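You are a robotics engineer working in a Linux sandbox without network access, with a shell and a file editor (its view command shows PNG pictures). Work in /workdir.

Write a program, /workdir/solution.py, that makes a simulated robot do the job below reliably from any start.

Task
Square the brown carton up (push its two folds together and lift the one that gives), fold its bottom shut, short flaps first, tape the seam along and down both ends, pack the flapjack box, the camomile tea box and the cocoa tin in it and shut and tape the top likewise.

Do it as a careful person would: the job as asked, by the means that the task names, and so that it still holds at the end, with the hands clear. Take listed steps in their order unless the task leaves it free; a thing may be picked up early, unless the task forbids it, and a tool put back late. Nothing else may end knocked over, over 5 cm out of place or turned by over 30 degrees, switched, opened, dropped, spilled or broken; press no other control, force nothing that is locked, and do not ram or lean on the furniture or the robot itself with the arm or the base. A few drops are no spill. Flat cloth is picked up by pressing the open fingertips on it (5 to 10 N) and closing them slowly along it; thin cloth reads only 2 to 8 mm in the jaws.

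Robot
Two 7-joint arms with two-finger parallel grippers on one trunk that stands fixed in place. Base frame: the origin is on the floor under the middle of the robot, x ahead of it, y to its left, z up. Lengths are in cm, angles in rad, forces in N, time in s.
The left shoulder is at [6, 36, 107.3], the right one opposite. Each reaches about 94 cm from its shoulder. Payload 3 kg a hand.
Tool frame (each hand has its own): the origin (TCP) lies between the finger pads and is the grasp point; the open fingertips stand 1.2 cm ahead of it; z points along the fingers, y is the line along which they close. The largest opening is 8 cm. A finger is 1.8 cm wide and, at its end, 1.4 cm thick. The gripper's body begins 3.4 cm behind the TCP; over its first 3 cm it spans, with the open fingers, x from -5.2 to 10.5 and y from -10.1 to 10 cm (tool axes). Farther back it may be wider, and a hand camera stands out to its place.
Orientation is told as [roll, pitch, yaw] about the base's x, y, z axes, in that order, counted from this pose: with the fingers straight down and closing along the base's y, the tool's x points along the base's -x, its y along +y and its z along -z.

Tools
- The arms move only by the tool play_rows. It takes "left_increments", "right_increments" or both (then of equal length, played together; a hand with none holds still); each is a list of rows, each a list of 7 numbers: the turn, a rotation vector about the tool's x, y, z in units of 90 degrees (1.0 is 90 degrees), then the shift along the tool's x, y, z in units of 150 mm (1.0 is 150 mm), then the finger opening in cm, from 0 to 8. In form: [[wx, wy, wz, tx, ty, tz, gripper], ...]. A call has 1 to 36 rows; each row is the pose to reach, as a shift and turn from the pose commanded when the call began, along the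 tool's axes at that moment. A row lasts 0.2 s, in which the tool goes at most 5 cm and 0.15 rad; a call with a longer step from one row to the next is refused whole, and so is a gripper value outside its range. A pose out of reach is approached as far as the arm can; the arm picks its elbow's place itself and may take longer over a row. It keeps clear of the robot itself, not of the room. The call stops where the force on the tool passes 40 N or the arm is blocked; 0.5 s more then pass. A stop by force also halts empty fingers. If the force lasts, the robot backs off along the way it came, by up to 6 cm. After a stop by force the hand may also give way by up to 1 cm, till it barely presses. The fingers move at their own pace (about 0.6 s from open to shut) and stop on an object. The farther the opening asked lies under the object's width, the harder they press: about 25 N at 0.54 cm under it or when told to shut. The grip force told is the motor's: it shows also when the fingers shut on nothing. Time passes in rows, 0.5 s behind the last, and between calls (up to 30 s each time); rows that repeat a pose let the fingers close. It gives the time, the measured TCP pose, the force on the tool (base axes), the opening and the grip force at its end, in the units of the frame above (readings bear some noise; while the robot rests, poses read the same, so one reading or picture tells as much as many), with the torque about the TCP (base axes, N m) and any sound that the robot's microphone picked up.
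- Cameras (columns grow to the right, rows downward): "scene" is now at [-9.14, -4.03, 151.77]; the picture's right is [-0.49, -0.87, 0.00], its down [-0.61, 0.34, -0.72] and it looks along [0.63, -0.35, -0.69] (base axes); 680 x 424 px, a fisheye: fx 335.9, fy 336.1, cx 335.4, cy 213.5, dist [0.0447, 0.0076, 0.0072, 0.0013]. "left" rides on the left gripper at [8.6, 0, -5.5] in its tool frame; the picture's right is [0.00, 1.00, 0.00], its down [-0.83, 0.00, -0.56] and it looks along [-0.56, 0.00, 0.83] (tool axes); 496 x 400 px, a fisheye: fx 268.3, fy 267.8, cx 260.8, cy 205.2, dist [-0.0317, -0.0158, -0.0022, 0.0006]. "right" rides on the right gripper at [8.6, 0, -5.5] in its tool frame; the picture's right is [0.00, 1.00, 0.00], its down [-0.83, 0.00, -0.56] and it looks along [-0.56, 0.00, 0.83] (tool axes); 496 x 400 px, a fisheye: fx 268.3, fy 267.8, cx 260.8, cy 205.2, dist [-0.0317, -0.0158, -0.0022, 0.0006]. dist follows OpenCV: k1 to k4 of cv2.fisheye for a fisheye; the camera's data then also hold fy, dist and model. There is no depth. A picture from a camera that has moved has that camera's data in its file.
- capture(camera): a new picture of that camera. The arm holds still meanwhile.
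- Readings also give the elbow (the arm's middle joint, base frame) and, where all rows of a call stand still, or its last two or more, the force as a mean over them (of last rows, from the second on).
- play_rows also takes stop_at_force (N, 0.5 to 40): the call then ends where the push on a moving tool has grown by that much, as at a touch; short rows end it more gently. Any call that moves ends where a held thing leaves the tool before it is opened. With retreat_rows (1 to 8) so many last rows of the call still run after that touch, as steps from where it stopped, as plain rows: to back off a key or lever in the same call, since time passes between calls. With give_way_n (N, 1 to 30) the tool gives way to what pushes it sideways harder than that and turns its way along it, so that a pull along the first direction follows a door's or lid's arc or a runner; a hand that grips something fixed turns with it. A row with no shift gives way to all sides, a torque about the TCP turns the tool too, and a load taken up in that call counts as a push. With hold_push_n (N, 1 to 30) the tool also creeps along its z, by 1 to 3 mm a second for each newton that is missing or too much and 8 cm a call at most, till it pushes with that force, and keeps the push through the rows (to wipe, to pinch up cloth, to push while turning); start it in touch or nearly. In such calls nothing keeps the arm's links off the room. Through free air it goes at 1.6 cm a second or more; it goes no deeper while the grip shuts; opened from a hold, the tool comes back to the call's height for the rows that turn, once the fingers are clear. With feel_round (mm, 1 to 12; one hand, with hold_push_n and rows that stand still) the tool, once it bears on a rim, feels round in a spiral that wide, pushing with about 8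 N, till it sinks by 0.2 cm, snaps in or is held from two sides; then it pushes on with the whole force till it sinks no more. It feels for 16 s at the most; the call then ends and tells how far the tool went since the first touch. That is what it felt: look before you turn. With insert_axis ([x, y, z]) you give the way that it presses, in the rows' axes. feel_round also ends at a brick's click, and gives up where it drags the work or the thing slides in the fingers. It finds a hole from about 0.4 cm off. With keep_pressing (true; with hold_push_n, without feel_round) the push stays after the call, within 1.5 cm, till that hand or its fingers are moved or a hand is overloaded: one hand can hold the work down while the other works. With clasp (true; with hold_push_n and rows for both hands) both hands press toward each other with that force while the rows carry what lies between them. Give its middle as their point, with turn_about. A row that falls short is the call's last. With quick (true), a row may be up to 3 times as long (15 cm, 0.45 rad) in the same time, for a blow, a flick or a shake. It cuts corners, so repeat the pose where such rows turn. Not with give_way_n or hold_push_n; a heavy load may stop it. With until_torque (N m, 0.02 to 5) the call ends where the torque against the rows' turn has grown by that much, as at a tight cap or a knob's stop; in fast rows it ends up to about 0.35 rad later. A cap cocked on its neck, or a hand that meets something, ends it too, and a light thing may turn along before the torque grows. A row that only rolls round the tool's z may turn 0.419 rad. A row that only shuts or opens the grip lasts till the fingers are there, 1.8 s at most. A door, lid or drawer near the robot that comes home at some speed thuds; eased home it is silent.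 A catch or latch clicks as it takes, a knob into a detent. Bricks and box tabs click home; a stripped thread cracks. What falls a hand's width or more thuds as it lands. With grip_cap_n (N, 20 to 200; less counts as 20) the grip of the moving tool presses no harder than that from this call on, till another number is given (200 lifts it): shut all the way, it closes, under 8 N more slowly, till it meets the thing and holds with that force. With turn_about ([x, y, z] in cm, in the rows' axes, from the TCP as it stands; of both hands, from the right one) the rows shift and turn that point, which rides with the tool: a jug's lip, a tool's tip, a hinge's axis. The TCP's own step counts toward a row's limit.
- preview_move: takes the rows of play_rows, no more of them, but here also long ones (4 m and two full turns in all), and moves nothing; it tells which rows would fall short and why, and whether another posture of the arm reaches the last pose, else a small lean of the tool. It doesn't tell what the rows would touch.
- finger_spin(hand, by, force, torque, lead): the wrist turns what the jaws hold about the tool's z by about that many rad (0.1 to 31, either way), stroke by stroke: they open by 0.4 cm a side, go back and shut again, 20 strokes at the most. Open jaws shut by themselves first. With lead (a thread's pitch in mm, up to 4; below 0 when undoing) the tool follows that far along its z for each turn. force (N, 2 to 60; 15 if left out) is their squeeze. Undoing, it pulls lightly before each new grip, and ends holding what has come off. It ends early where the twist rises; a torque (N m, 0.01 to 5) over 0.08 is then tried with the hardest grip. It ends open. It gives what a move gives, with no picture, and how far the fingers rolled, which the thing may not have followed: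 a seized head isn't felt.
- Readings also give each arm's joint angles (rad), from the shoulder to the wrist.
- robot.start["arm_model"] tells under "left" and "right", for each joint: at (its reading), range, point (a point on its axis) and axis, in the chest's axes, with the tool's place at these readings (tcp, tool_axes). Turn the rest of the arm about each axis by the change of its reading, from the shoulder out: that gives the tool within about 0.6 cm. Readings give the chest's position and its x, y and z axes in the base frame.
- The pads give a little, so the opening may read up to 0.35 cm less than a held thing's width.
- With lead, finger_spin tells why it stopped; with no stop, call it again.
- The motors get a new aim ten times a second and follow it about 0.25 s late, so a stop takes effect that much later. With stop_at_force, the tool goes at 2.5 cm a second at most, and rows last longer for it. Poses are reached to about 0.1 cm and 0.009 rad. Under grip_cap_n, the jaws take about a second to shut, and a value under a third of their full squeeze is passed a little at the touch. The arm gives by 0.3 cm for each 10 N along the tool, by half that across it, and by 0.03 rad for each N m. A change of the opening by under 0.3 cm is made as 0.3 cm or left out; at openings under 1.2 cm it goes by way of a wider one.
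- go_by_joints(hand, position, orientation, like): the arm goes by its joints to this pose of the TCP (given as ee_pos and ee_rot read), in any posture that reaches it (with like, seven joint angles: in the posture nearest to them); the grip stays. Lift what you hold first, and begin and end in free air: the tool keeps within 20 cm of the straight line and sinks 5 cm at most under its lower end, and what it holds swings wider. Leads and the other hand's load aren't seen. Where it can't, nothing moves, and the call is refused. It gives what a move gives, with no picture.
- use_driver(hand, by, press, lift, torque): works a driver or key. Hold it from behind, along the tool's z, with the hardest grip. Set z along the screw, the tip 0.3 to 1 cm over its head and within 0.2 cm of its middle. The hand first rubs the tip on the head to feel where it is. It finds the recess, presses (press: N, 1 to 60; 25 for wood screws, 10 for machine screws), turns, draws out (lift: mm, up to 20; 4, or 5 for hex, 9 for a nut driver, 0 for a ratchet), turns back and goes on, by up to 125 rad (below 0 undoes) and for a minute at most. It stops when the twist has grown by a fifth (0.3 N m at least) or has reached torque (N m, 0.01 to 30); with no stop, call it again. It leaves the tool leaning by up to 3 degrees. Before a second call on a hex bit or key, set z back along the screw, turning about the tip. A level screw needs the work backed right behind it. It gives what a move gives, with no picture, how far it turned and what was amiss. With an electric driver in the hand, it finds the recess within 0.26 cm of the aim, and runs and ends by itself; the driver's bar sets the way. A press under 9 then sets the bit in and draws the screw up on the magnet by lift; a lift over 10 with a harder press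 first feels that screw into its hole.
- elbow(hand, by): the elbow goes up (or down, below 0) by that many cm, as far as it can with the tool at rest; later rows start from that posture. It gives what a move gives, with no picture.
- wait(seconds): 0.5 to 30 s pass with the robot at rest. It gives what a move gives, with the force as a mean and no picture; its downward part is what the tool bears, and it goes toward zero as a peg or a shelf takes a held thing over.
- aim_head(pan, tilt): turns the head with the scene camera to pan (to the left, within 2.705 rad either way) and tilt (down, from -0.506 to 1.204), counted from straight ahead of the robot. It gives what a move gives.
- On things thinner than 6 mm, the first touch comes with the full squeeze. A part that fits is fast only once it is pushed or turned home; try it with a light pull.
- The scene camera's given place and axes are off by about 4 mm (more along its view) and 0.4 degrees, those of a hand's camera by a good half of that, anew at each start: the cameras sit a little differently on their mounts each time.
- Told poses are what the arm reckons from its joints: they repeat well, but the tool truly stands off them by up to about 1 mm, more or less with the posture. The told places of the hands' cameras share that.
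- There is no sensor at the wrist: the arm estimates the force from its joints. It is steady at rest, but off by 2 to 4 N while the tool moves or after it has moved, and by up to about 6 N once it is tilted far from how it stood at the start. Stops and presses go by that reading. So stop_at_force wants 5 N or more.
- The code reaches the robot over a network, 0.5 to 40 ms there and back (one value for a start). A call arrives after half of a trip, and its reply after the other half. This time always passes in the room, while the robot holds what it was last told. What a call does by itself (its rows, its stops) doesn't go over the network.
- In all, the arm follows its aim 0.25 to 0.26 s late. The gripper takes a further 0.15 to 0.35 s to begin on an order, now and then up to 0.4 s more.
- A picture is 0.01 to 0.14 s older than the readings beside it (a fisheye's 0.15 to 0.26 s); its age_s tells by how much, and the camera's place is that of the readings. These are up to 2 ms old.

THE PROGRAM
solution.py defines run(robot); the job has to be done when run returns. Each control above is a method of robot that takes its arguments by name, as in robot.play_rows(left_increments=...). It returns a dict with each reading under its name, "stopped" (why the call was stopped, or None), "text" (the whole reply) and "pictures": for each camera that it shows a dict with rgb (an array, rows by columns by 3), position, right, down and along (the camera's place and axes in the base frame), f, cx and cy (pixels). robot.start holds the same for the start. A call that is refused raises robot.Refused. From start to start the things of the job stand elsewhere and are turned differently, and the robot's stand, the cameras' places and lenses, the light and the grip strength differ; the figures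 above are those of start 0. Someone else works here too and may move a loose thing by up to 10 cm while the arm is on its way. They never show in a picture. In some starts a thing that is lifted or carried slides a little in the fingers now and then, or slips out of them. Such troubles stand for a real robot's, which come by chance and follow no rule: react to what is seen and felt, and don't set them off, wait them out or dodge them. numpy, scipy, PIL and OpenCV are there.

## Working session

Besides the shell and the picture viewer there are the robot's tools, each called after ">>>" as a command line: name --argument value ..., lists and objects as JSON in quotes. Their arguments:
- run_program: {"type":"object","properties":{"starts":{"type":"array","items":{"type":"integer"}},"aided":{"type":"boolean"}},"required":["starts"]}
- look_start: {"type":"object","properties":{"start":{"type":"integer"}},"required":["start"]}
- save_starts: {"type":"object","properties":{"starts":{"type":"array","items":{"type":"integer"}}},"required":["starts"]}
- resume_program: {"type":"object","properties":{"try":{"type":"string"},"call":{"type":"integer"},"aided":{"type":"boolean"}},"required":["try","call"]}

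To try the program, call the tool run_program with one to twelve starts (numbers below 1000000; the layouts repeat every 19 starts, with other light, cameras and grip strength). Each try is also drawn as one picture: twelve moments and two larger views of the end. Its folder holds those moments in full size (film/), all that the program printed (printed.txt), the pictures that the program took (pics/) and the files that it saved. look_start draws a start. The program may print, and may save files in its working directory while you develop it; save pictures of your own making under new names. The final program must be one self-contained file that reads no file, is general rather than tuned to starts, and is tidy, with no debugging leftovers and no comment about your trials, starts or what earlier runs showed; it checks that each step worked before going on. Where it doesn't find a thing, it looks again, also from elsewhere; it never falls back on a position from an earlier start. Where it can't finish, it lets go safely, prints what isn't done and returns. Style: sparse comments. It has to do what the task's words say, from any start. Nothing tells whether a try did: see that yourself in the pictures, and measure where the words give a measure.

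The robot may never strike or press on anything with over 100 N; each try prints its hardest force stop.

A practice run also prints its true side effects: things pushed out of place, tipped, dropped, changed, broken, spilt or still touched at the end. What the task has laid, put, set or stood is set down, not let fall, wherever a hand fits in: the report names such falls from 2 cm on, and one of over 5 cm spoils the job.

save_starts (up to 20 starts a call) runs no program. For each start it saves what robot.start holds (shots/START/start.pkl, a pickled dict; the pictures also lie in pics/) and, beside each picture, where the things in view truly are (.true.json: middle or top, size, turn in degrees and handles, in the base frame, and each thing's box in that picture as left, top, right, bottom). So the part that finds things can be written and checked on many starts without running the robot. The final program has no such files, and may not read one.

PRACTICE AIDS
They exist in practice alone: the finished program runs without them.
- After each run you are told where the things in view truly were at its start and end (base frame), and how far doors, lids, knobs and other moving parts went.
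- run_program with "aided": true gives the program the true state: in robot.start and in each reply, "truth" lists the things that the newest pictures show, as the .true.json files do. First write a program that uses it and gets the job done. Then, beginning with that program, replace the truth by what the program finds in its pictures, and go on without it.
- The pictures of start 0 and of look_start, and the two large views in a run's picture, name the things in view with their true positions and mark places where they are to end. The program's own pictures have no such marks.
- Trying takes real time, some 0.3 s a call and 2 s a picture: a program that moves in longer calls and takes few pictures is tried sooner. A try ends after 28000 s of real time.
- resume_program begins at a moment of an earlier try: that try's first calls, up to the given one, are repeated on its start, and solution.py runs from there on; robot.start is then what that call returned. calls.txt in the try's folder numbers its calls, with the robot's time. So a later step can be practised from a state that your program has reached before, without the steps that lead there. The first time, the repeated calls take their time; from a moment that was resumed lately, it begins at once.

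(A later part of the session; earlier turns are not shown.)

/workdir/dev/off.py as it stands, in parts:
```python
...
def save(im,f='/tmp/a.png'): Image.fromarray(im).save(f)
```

View /tmp/ends.png

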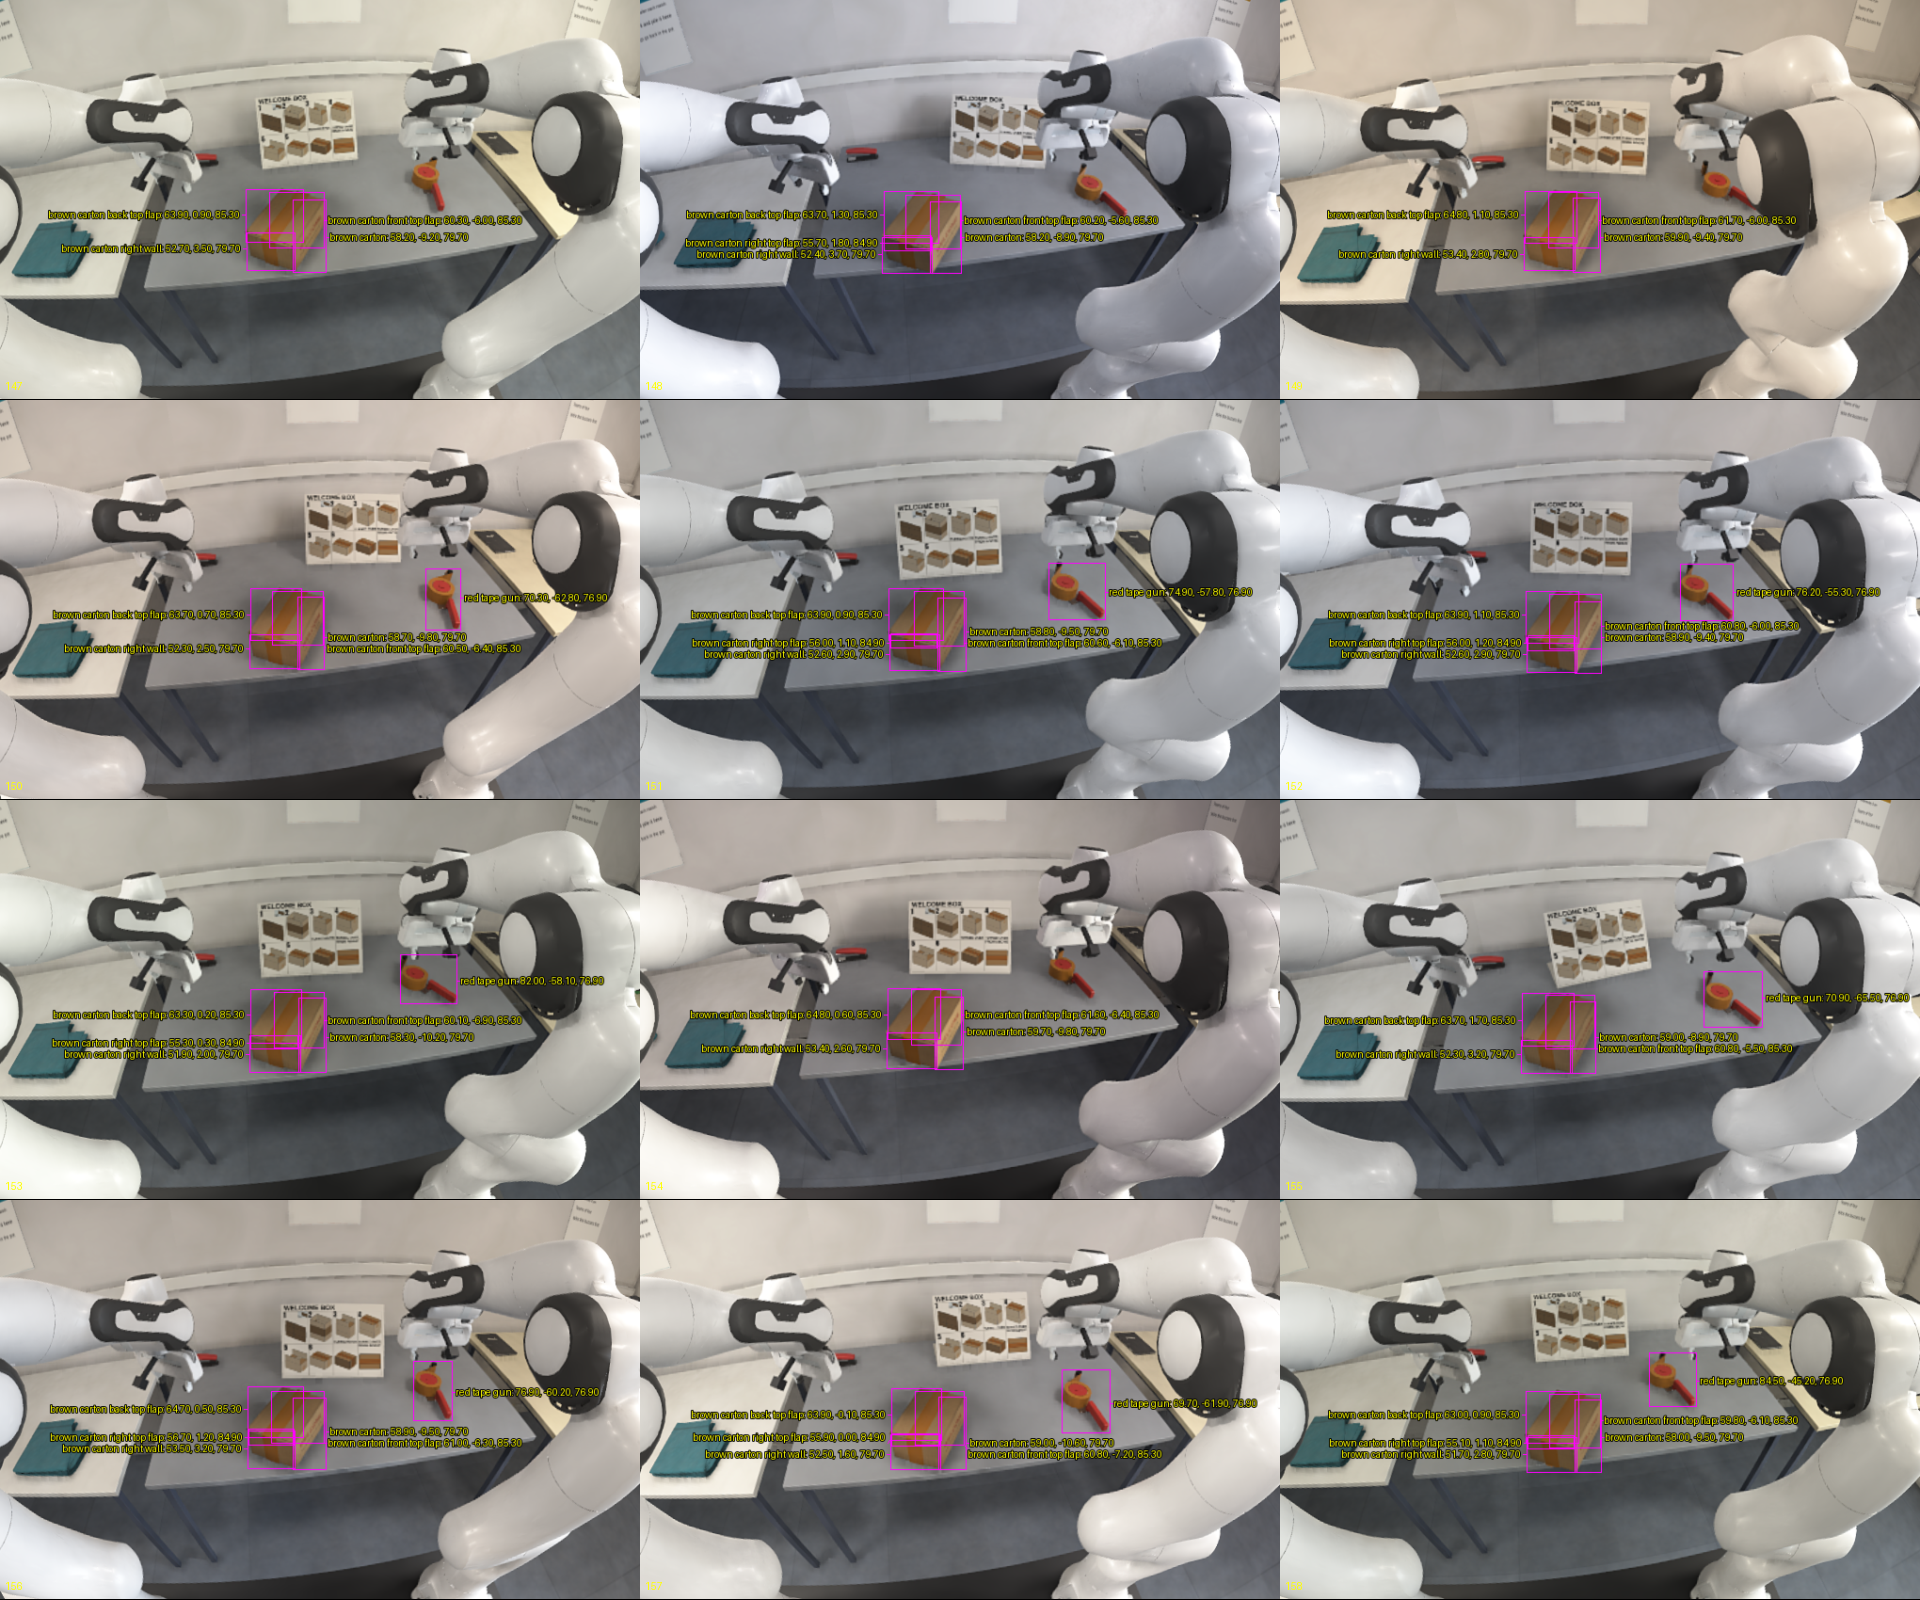

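View /workdir/runs/109_start158/film.png

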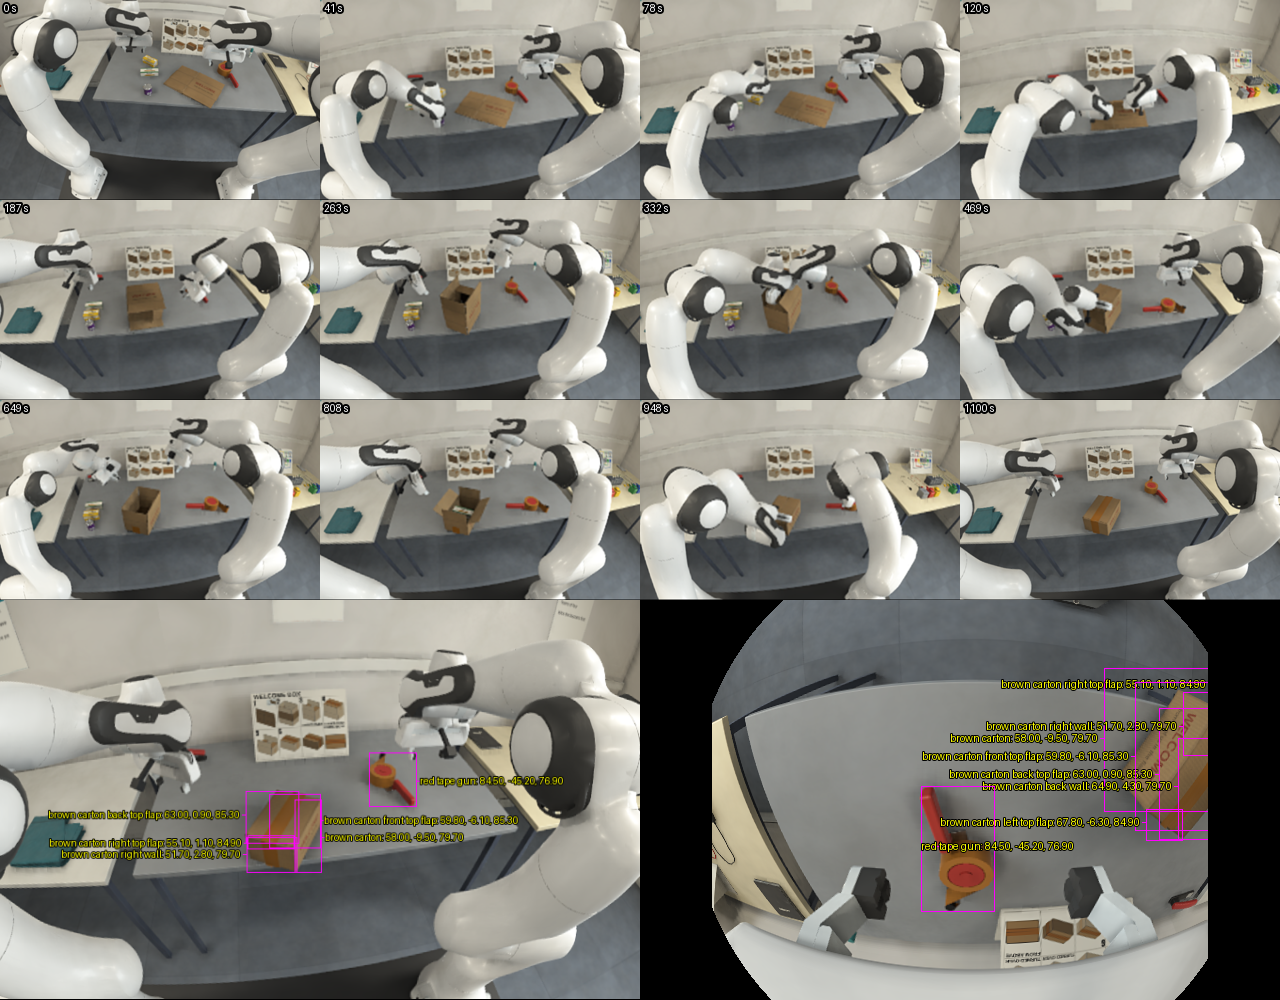

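```bash
cd /workdir && for s in 151 158 152 156; do echo "== $s"; wc -l runs/109_start$s/calls.txt; head -3 runs/109_start$s/calls.txt | cut -c1-250; grep -n -i "left the\|slip\|thud\|lost\|leaves\|blocked\|stop" runs/109_start$s/calls.txt | cut -c1-220 | head -40; done; ls runs/109_start158/pics | tr '\n' ' ' | cut -c1-3000
```

```text
== 151
475 runs/109_start151/calls.txt
1 1.1 s aim_head
2 3.2 s play_rows
3 4.3 s wait
== 158
514 runs/109_start158/calls.txt
1 1.2 s aim_head
2 3.1 s play_rows
3 4.2 s wait
== 152
475 runs/109_start152/calls.txt
1 1.3 s aim_head
2 3.2 s play_rows
3 4.2 s wait
== 156
461 runs/109_start156/calls.txt
1 1.1 s aim_head
2 3.0 s play_rows
3 4.0 s wait
000_left.json 000_left.png 000_right.json 000_right.png 000_scene.json 000_scene.png 004_left.json 004_left.png 005_right.json 005_right.png 010_left.json 010_left.png 025_left.json 025_left.png 040_left.json 040_left.png 050_left.json 050_left.png 055_left.json 055_left.png 070_right.json 070_right.png 079_right.json 079_right.png 087_right.json 087_right.png 115_left.json 115_left.png 116_right.json 116_right.png 131_left.json 131_left.png 132_right.json 132_right.png 135_left.json 135_left.png 136_right.json 136_right.png 148_left.json 148_left.png 149_right.json 149_right.png 157_left.json 157_left.png 159_right.json 159_right.png 169_left.json 169_left.png 170_right.json 170_right.png 182_left.json 182_left.png 183_right.json 183_right.png 207_right.json 207_right.png 213_right.json 213_right.png 225_right.json 225_right.png 237_right.json 237_right.png 240_right.json 240_right.png 245_right.json 245_right.png 257_right.json 257_right.png 260_right.json 260_right.png 266_right.json 266_right.png 278_right.json 278_right.png 285_right.json 285_right.png 331_left.json 331_left.png 332_right.json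 332_right.png 336_left.json 336_left.png 337_right.json 337_right.png 351_left.json 351_left.png 352_right.json 352_right.png 355_left.json 355_left.png 356_right.json 356_right.png 362_left.json 362_left.png 363_right.json 363_right.png 366_left.json 366_left.png 367_right.json 367_right.png 372_left.json 372_left.png 375_left.json 375_left.png 387_left.json 387_left.png 391_left.json 391_left.png 392_right.json 392_right.png 396_left.json 396_left.png 408_left.json 408_left.png 413_left.json 413_left.png 414_right.json 414_right.png 418_left.json 418_left.png 430_left.json 430_left.png 434_left.json 434_left.png 435_right.json 435_right.png 441_left.json 441_left.png 442_right.json 442_right.png 445_left.json 445_left.png 446_right.json 446_right.png 456_left.json 456_left.png 457_right.json 457_right.png 466_left.json 466_left.png 467_right.json 467_right.png 490_right.json 490_right.png 495_right.json 495_right.png 503_right.json 503_right.png 550_left.json 550_left.png 551_right.json 551_right.png 557_right.json 557_right.png 568_right.json 568_right.png 
```

```bash
cd /workdir && sed -n 165,215p solution.py; grep -n "Trouble" solution.py | head -60
```

```text
        for way in ways:
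            gap = last.gap if way.gap is None else way.gap
            count = int(np.ceil(max(0.1, np.linalg.norm(way.p - last.p) / step,
                                    np.linalg.norm(turn_between(last.R, way.R)) / turn)))
            poses += [Pose(last.p + (way.p - last.p) * k / count, blend(last.R, way.R, k / count), gap)
                      for k in range(1, count + 1)]
            last = poses[-1]
        return poses

    def play(self, ways, step=4.0, turn=0.14, **options):
        paths = {h: self.path(h, w, step, turn) for h, w in ways.items()}
        count = max(map(len, paths.values()), default=0)
        paths = {h: p + p[-1:] * (count - len(p)) for h, p in paths.items()}
        for first in range(0, count, 36):
            part = {h: p[first:first + 36] for h, p in paths.items()}
            self.reply = self.robot.play_rows(
                **{h + '_increments': [self.row(h, pose) for pose in p] for h, p in part.items()}, **options)
            self.aim.update({h: p[-1] for h, p in part.items()})
            stopped, meant = self.reply['stopped'], dict(self.aim)
            if stopped:
                self.sync(*HANDS)
            self.check_holds()
            # Shut, empty fingers that brush a flap can be taken for a hold.
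            if any(map(self.lost, HANDS)):
                done = first + int(stopped.split()[3]) - 1
                rest = {h: paths[h][done:] if h in paths else [meant[h]] for h in HANDS}
                return self.play(rest, step, turn, **options)
            if stopped:
                require('as much as was asked' in stopped, stopped)
                return True
            for h in part:
                if h + ' hand out of reach' in self.reply['text']:
                    self.sync(h)
                    goal, got = part[h][-1], self.aim[h]
                    require(np.linalg.norm(goal.p - got.p) < 1.5 and
                            np.linalg.norm(turn_between(goal.R, got.R)) < 0.15, f'the {h} hand fell short')
        return False

    def lost(self, hand):
        return f'({hand} hand): the held thing left' in (self.reply['stopped'] or '')

    def check_holds(self):
        for h in HANDS:
            if self.held[h] and (self.lost(h) or self.width(h) < self.held[h] * 0.4):
                self.held[h] = 0.0
                self.sync(h)
                raise Trouble(f'a thing slipped out of the {h} hand')

    def move(self, hand, *ways, **options):
        return self.play({hand: ways}, **options)

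19:class Trouble(Exception):
25:        raise Trouble(complaint)
211:                raise Trouble(f'a thing slipped out of the {h} hand')
911:        raise Trouble(f'the {what} is not to be seen')
980:        raise Trouble(f'the {name} does not stay put')
1060:            except Trouble as trouble:
1063:        raise Trouble('the table is not clear')
1103:        raise Trouble('the flat carton does not slide into place')
1197:        raise Trouble('the carton does not stand')
1220:        raise Trouble('the carton does not stay in its place')
1271:        raise Trouble('a short flap does not stay folded')
1481:        raise Trouble('the tape gun does not come to its place')
1524:            except Trouble as trouble:
1527:        raise Trouble('the tape gun cannot be held')
1618:        raise Trouble('the tape does not hold')
1689:        raise Trouble('the top flaps do not come up')
1738:                except Trouble as trouble:
1755:        print('Trouble:', trouble)
1779:                    with suppress(Trouble):
1784:            with suppress(Trouble, self.robot.Refused):
```

```bash
cd /workdir && python - <<'E'
from PIL import Image, ImageDraw
names=['207','213','225','237','240','245','257','260','266','278','285']
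W,H=372,300
out=Image.new('RGB',(W*4,H*3))
for k,n in enumerate(names):
    im=Image.open(f'runs/109_start158/pics/{n}_right.png').convert('RGB').resize((W,H))
    ImageDraw.Draw(im).text((5,5),n,fill=(255,255,0))
    out.paste(im,((k%4)*W,(k//4)*H))
out.save('/tmp/s158.png')
E
ls runs/109_start151/pics | grep png | tr '\n' ' '; echo; ls runs/109_start147/pics | grep png | tr '\n' ' '
```

```text
000_left.png 000_right.png 000_scene.png 004_left.png 005_right.png 010_left.png 022_left.png 026_left.png 041_left.png 046_left.png 055_left.png 060_left.png 075_left.png 089_right.png 098_right.png 127_left.png 128_right.png 143_left.png 144_right.png 148_left.png 149_right.png 161_left.png 162_right.png 170_left.png 171_right.png 181_left.png 182_right.png 194_left.png 195_right.png 219_right.png 225_right.png 237_right.png 244_right.png 291_left.png 292_right.png 295_left.png 296_right.png 311_left.png 312_right.png 315_left.png 316_right.png 322_left.png 323_right.png 327_left.png 328_right.png 332_left.png 335_left.png 348_left.png 352_left.png 353_right.png 357_left.png 370_left.png 373_left.png 374_right.png 378_left.png 391_left.png 394_left.png 395_right.png 402_left.png 403_right.png 406_left.png 407_right.png 417_left.png 418_right.png 427_left.png 428_right.png 451_right.png 457_right.png 464_right.png 511_left.png 512_right.png 518_right.png 530_right.png 
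000_left.png 000_right.png 000_scene.png 004_left.png 005_right.png 010_left.png 025_left.png 039_left.png 054_right.png 063_right.png 094_left.png 095_right.png 111_left.png 112_right.png 115_left.png 116_right.png 128_left.png 129_right.png 138_left.png 139_right.png 150_left.png 151_right.png 162_left.png 163_right.png 188_right.png 193_right.png 205_right.png 213_right.png 260_left.png 261_right.png 265_left.png 266_right.png 280_left.png 281_right.png 284_left.png 285_right.png 292_left.png 293_right.png 296_left.png 297_right.png 301_left.png 304_left.png 317_left.png 321_left.png 322_right.png 327_left.png 339_left.png 343_left.png 344_right.png 348_left.png 361_left.png 364_left.png 365_right.png 371_left.png 372_right.png 375_left.png 376_right.png 386_left.png 387_right.png 397_left.png 398_right.png 421_right.png 426_right.png 434_right.png 478_left.png 479_right.png 485_right.png 496_right.png 
```

View /tmp/s158.png

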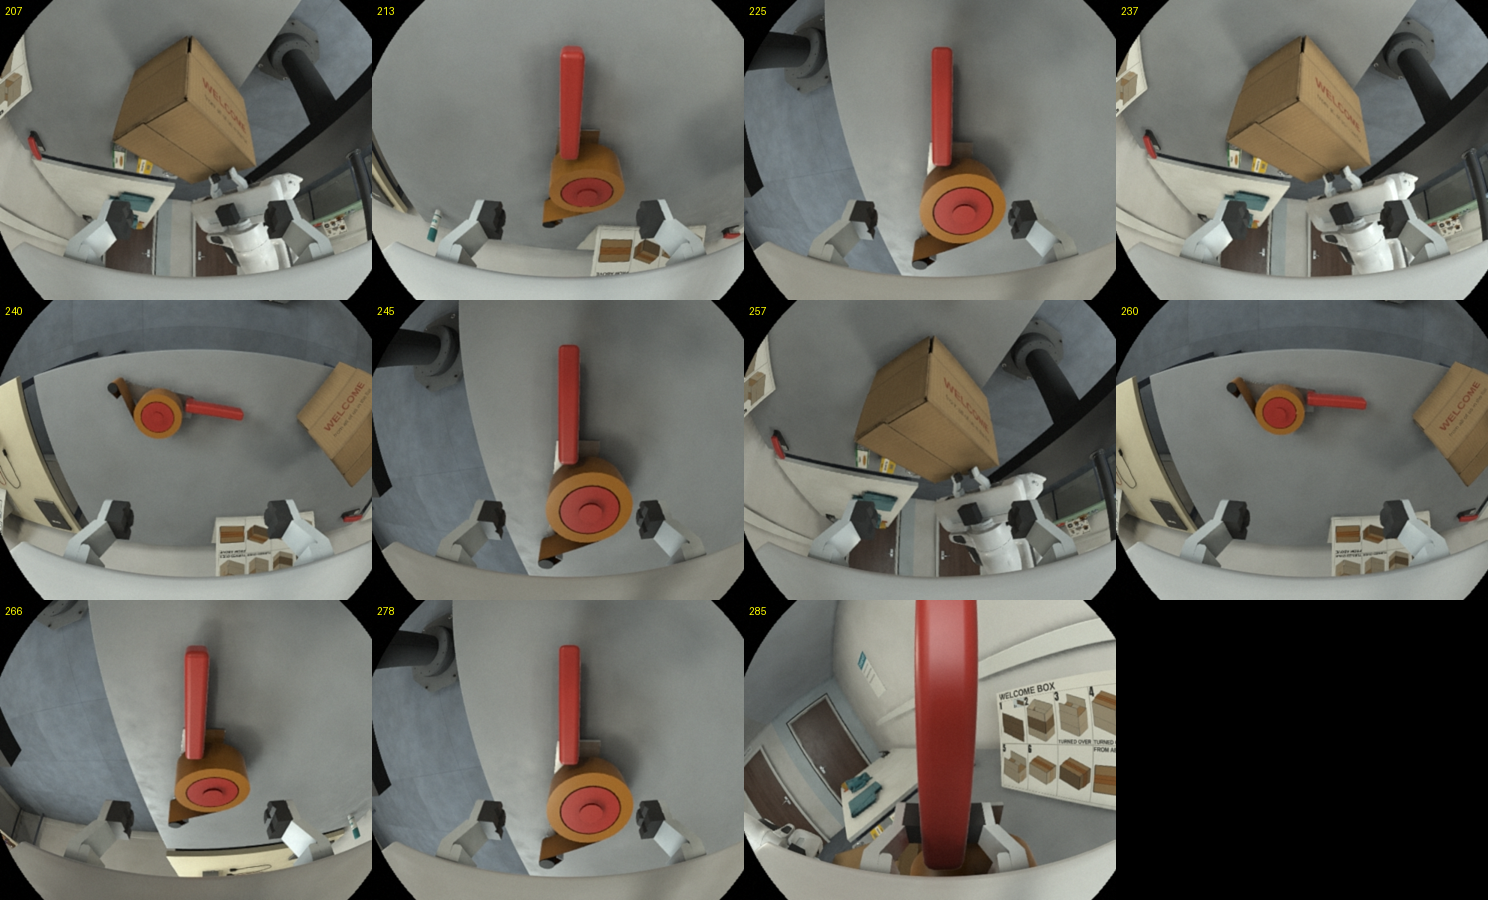

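View /workdir/runs/109_start151/film.png

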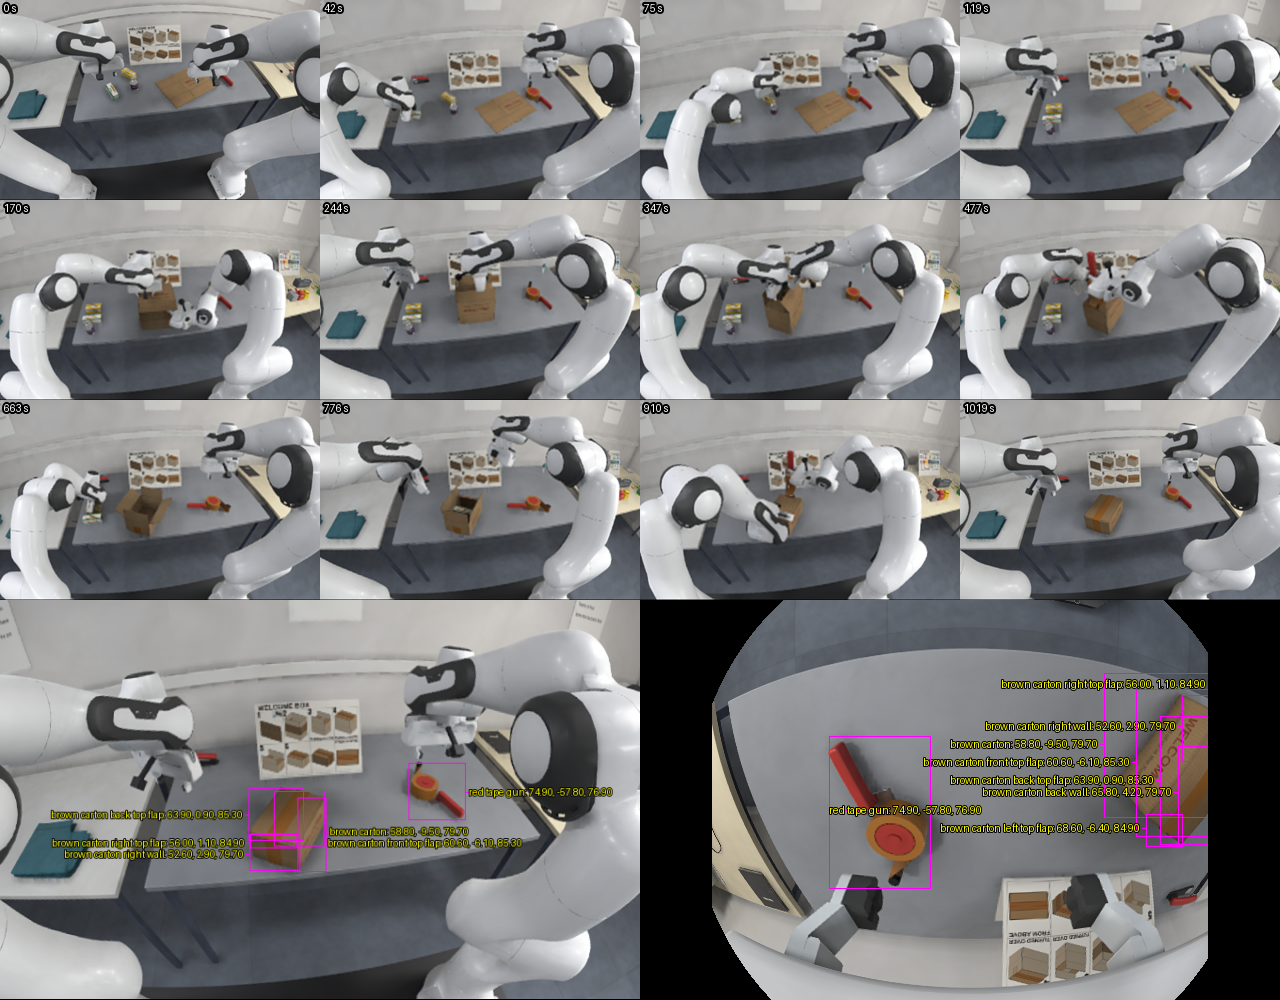

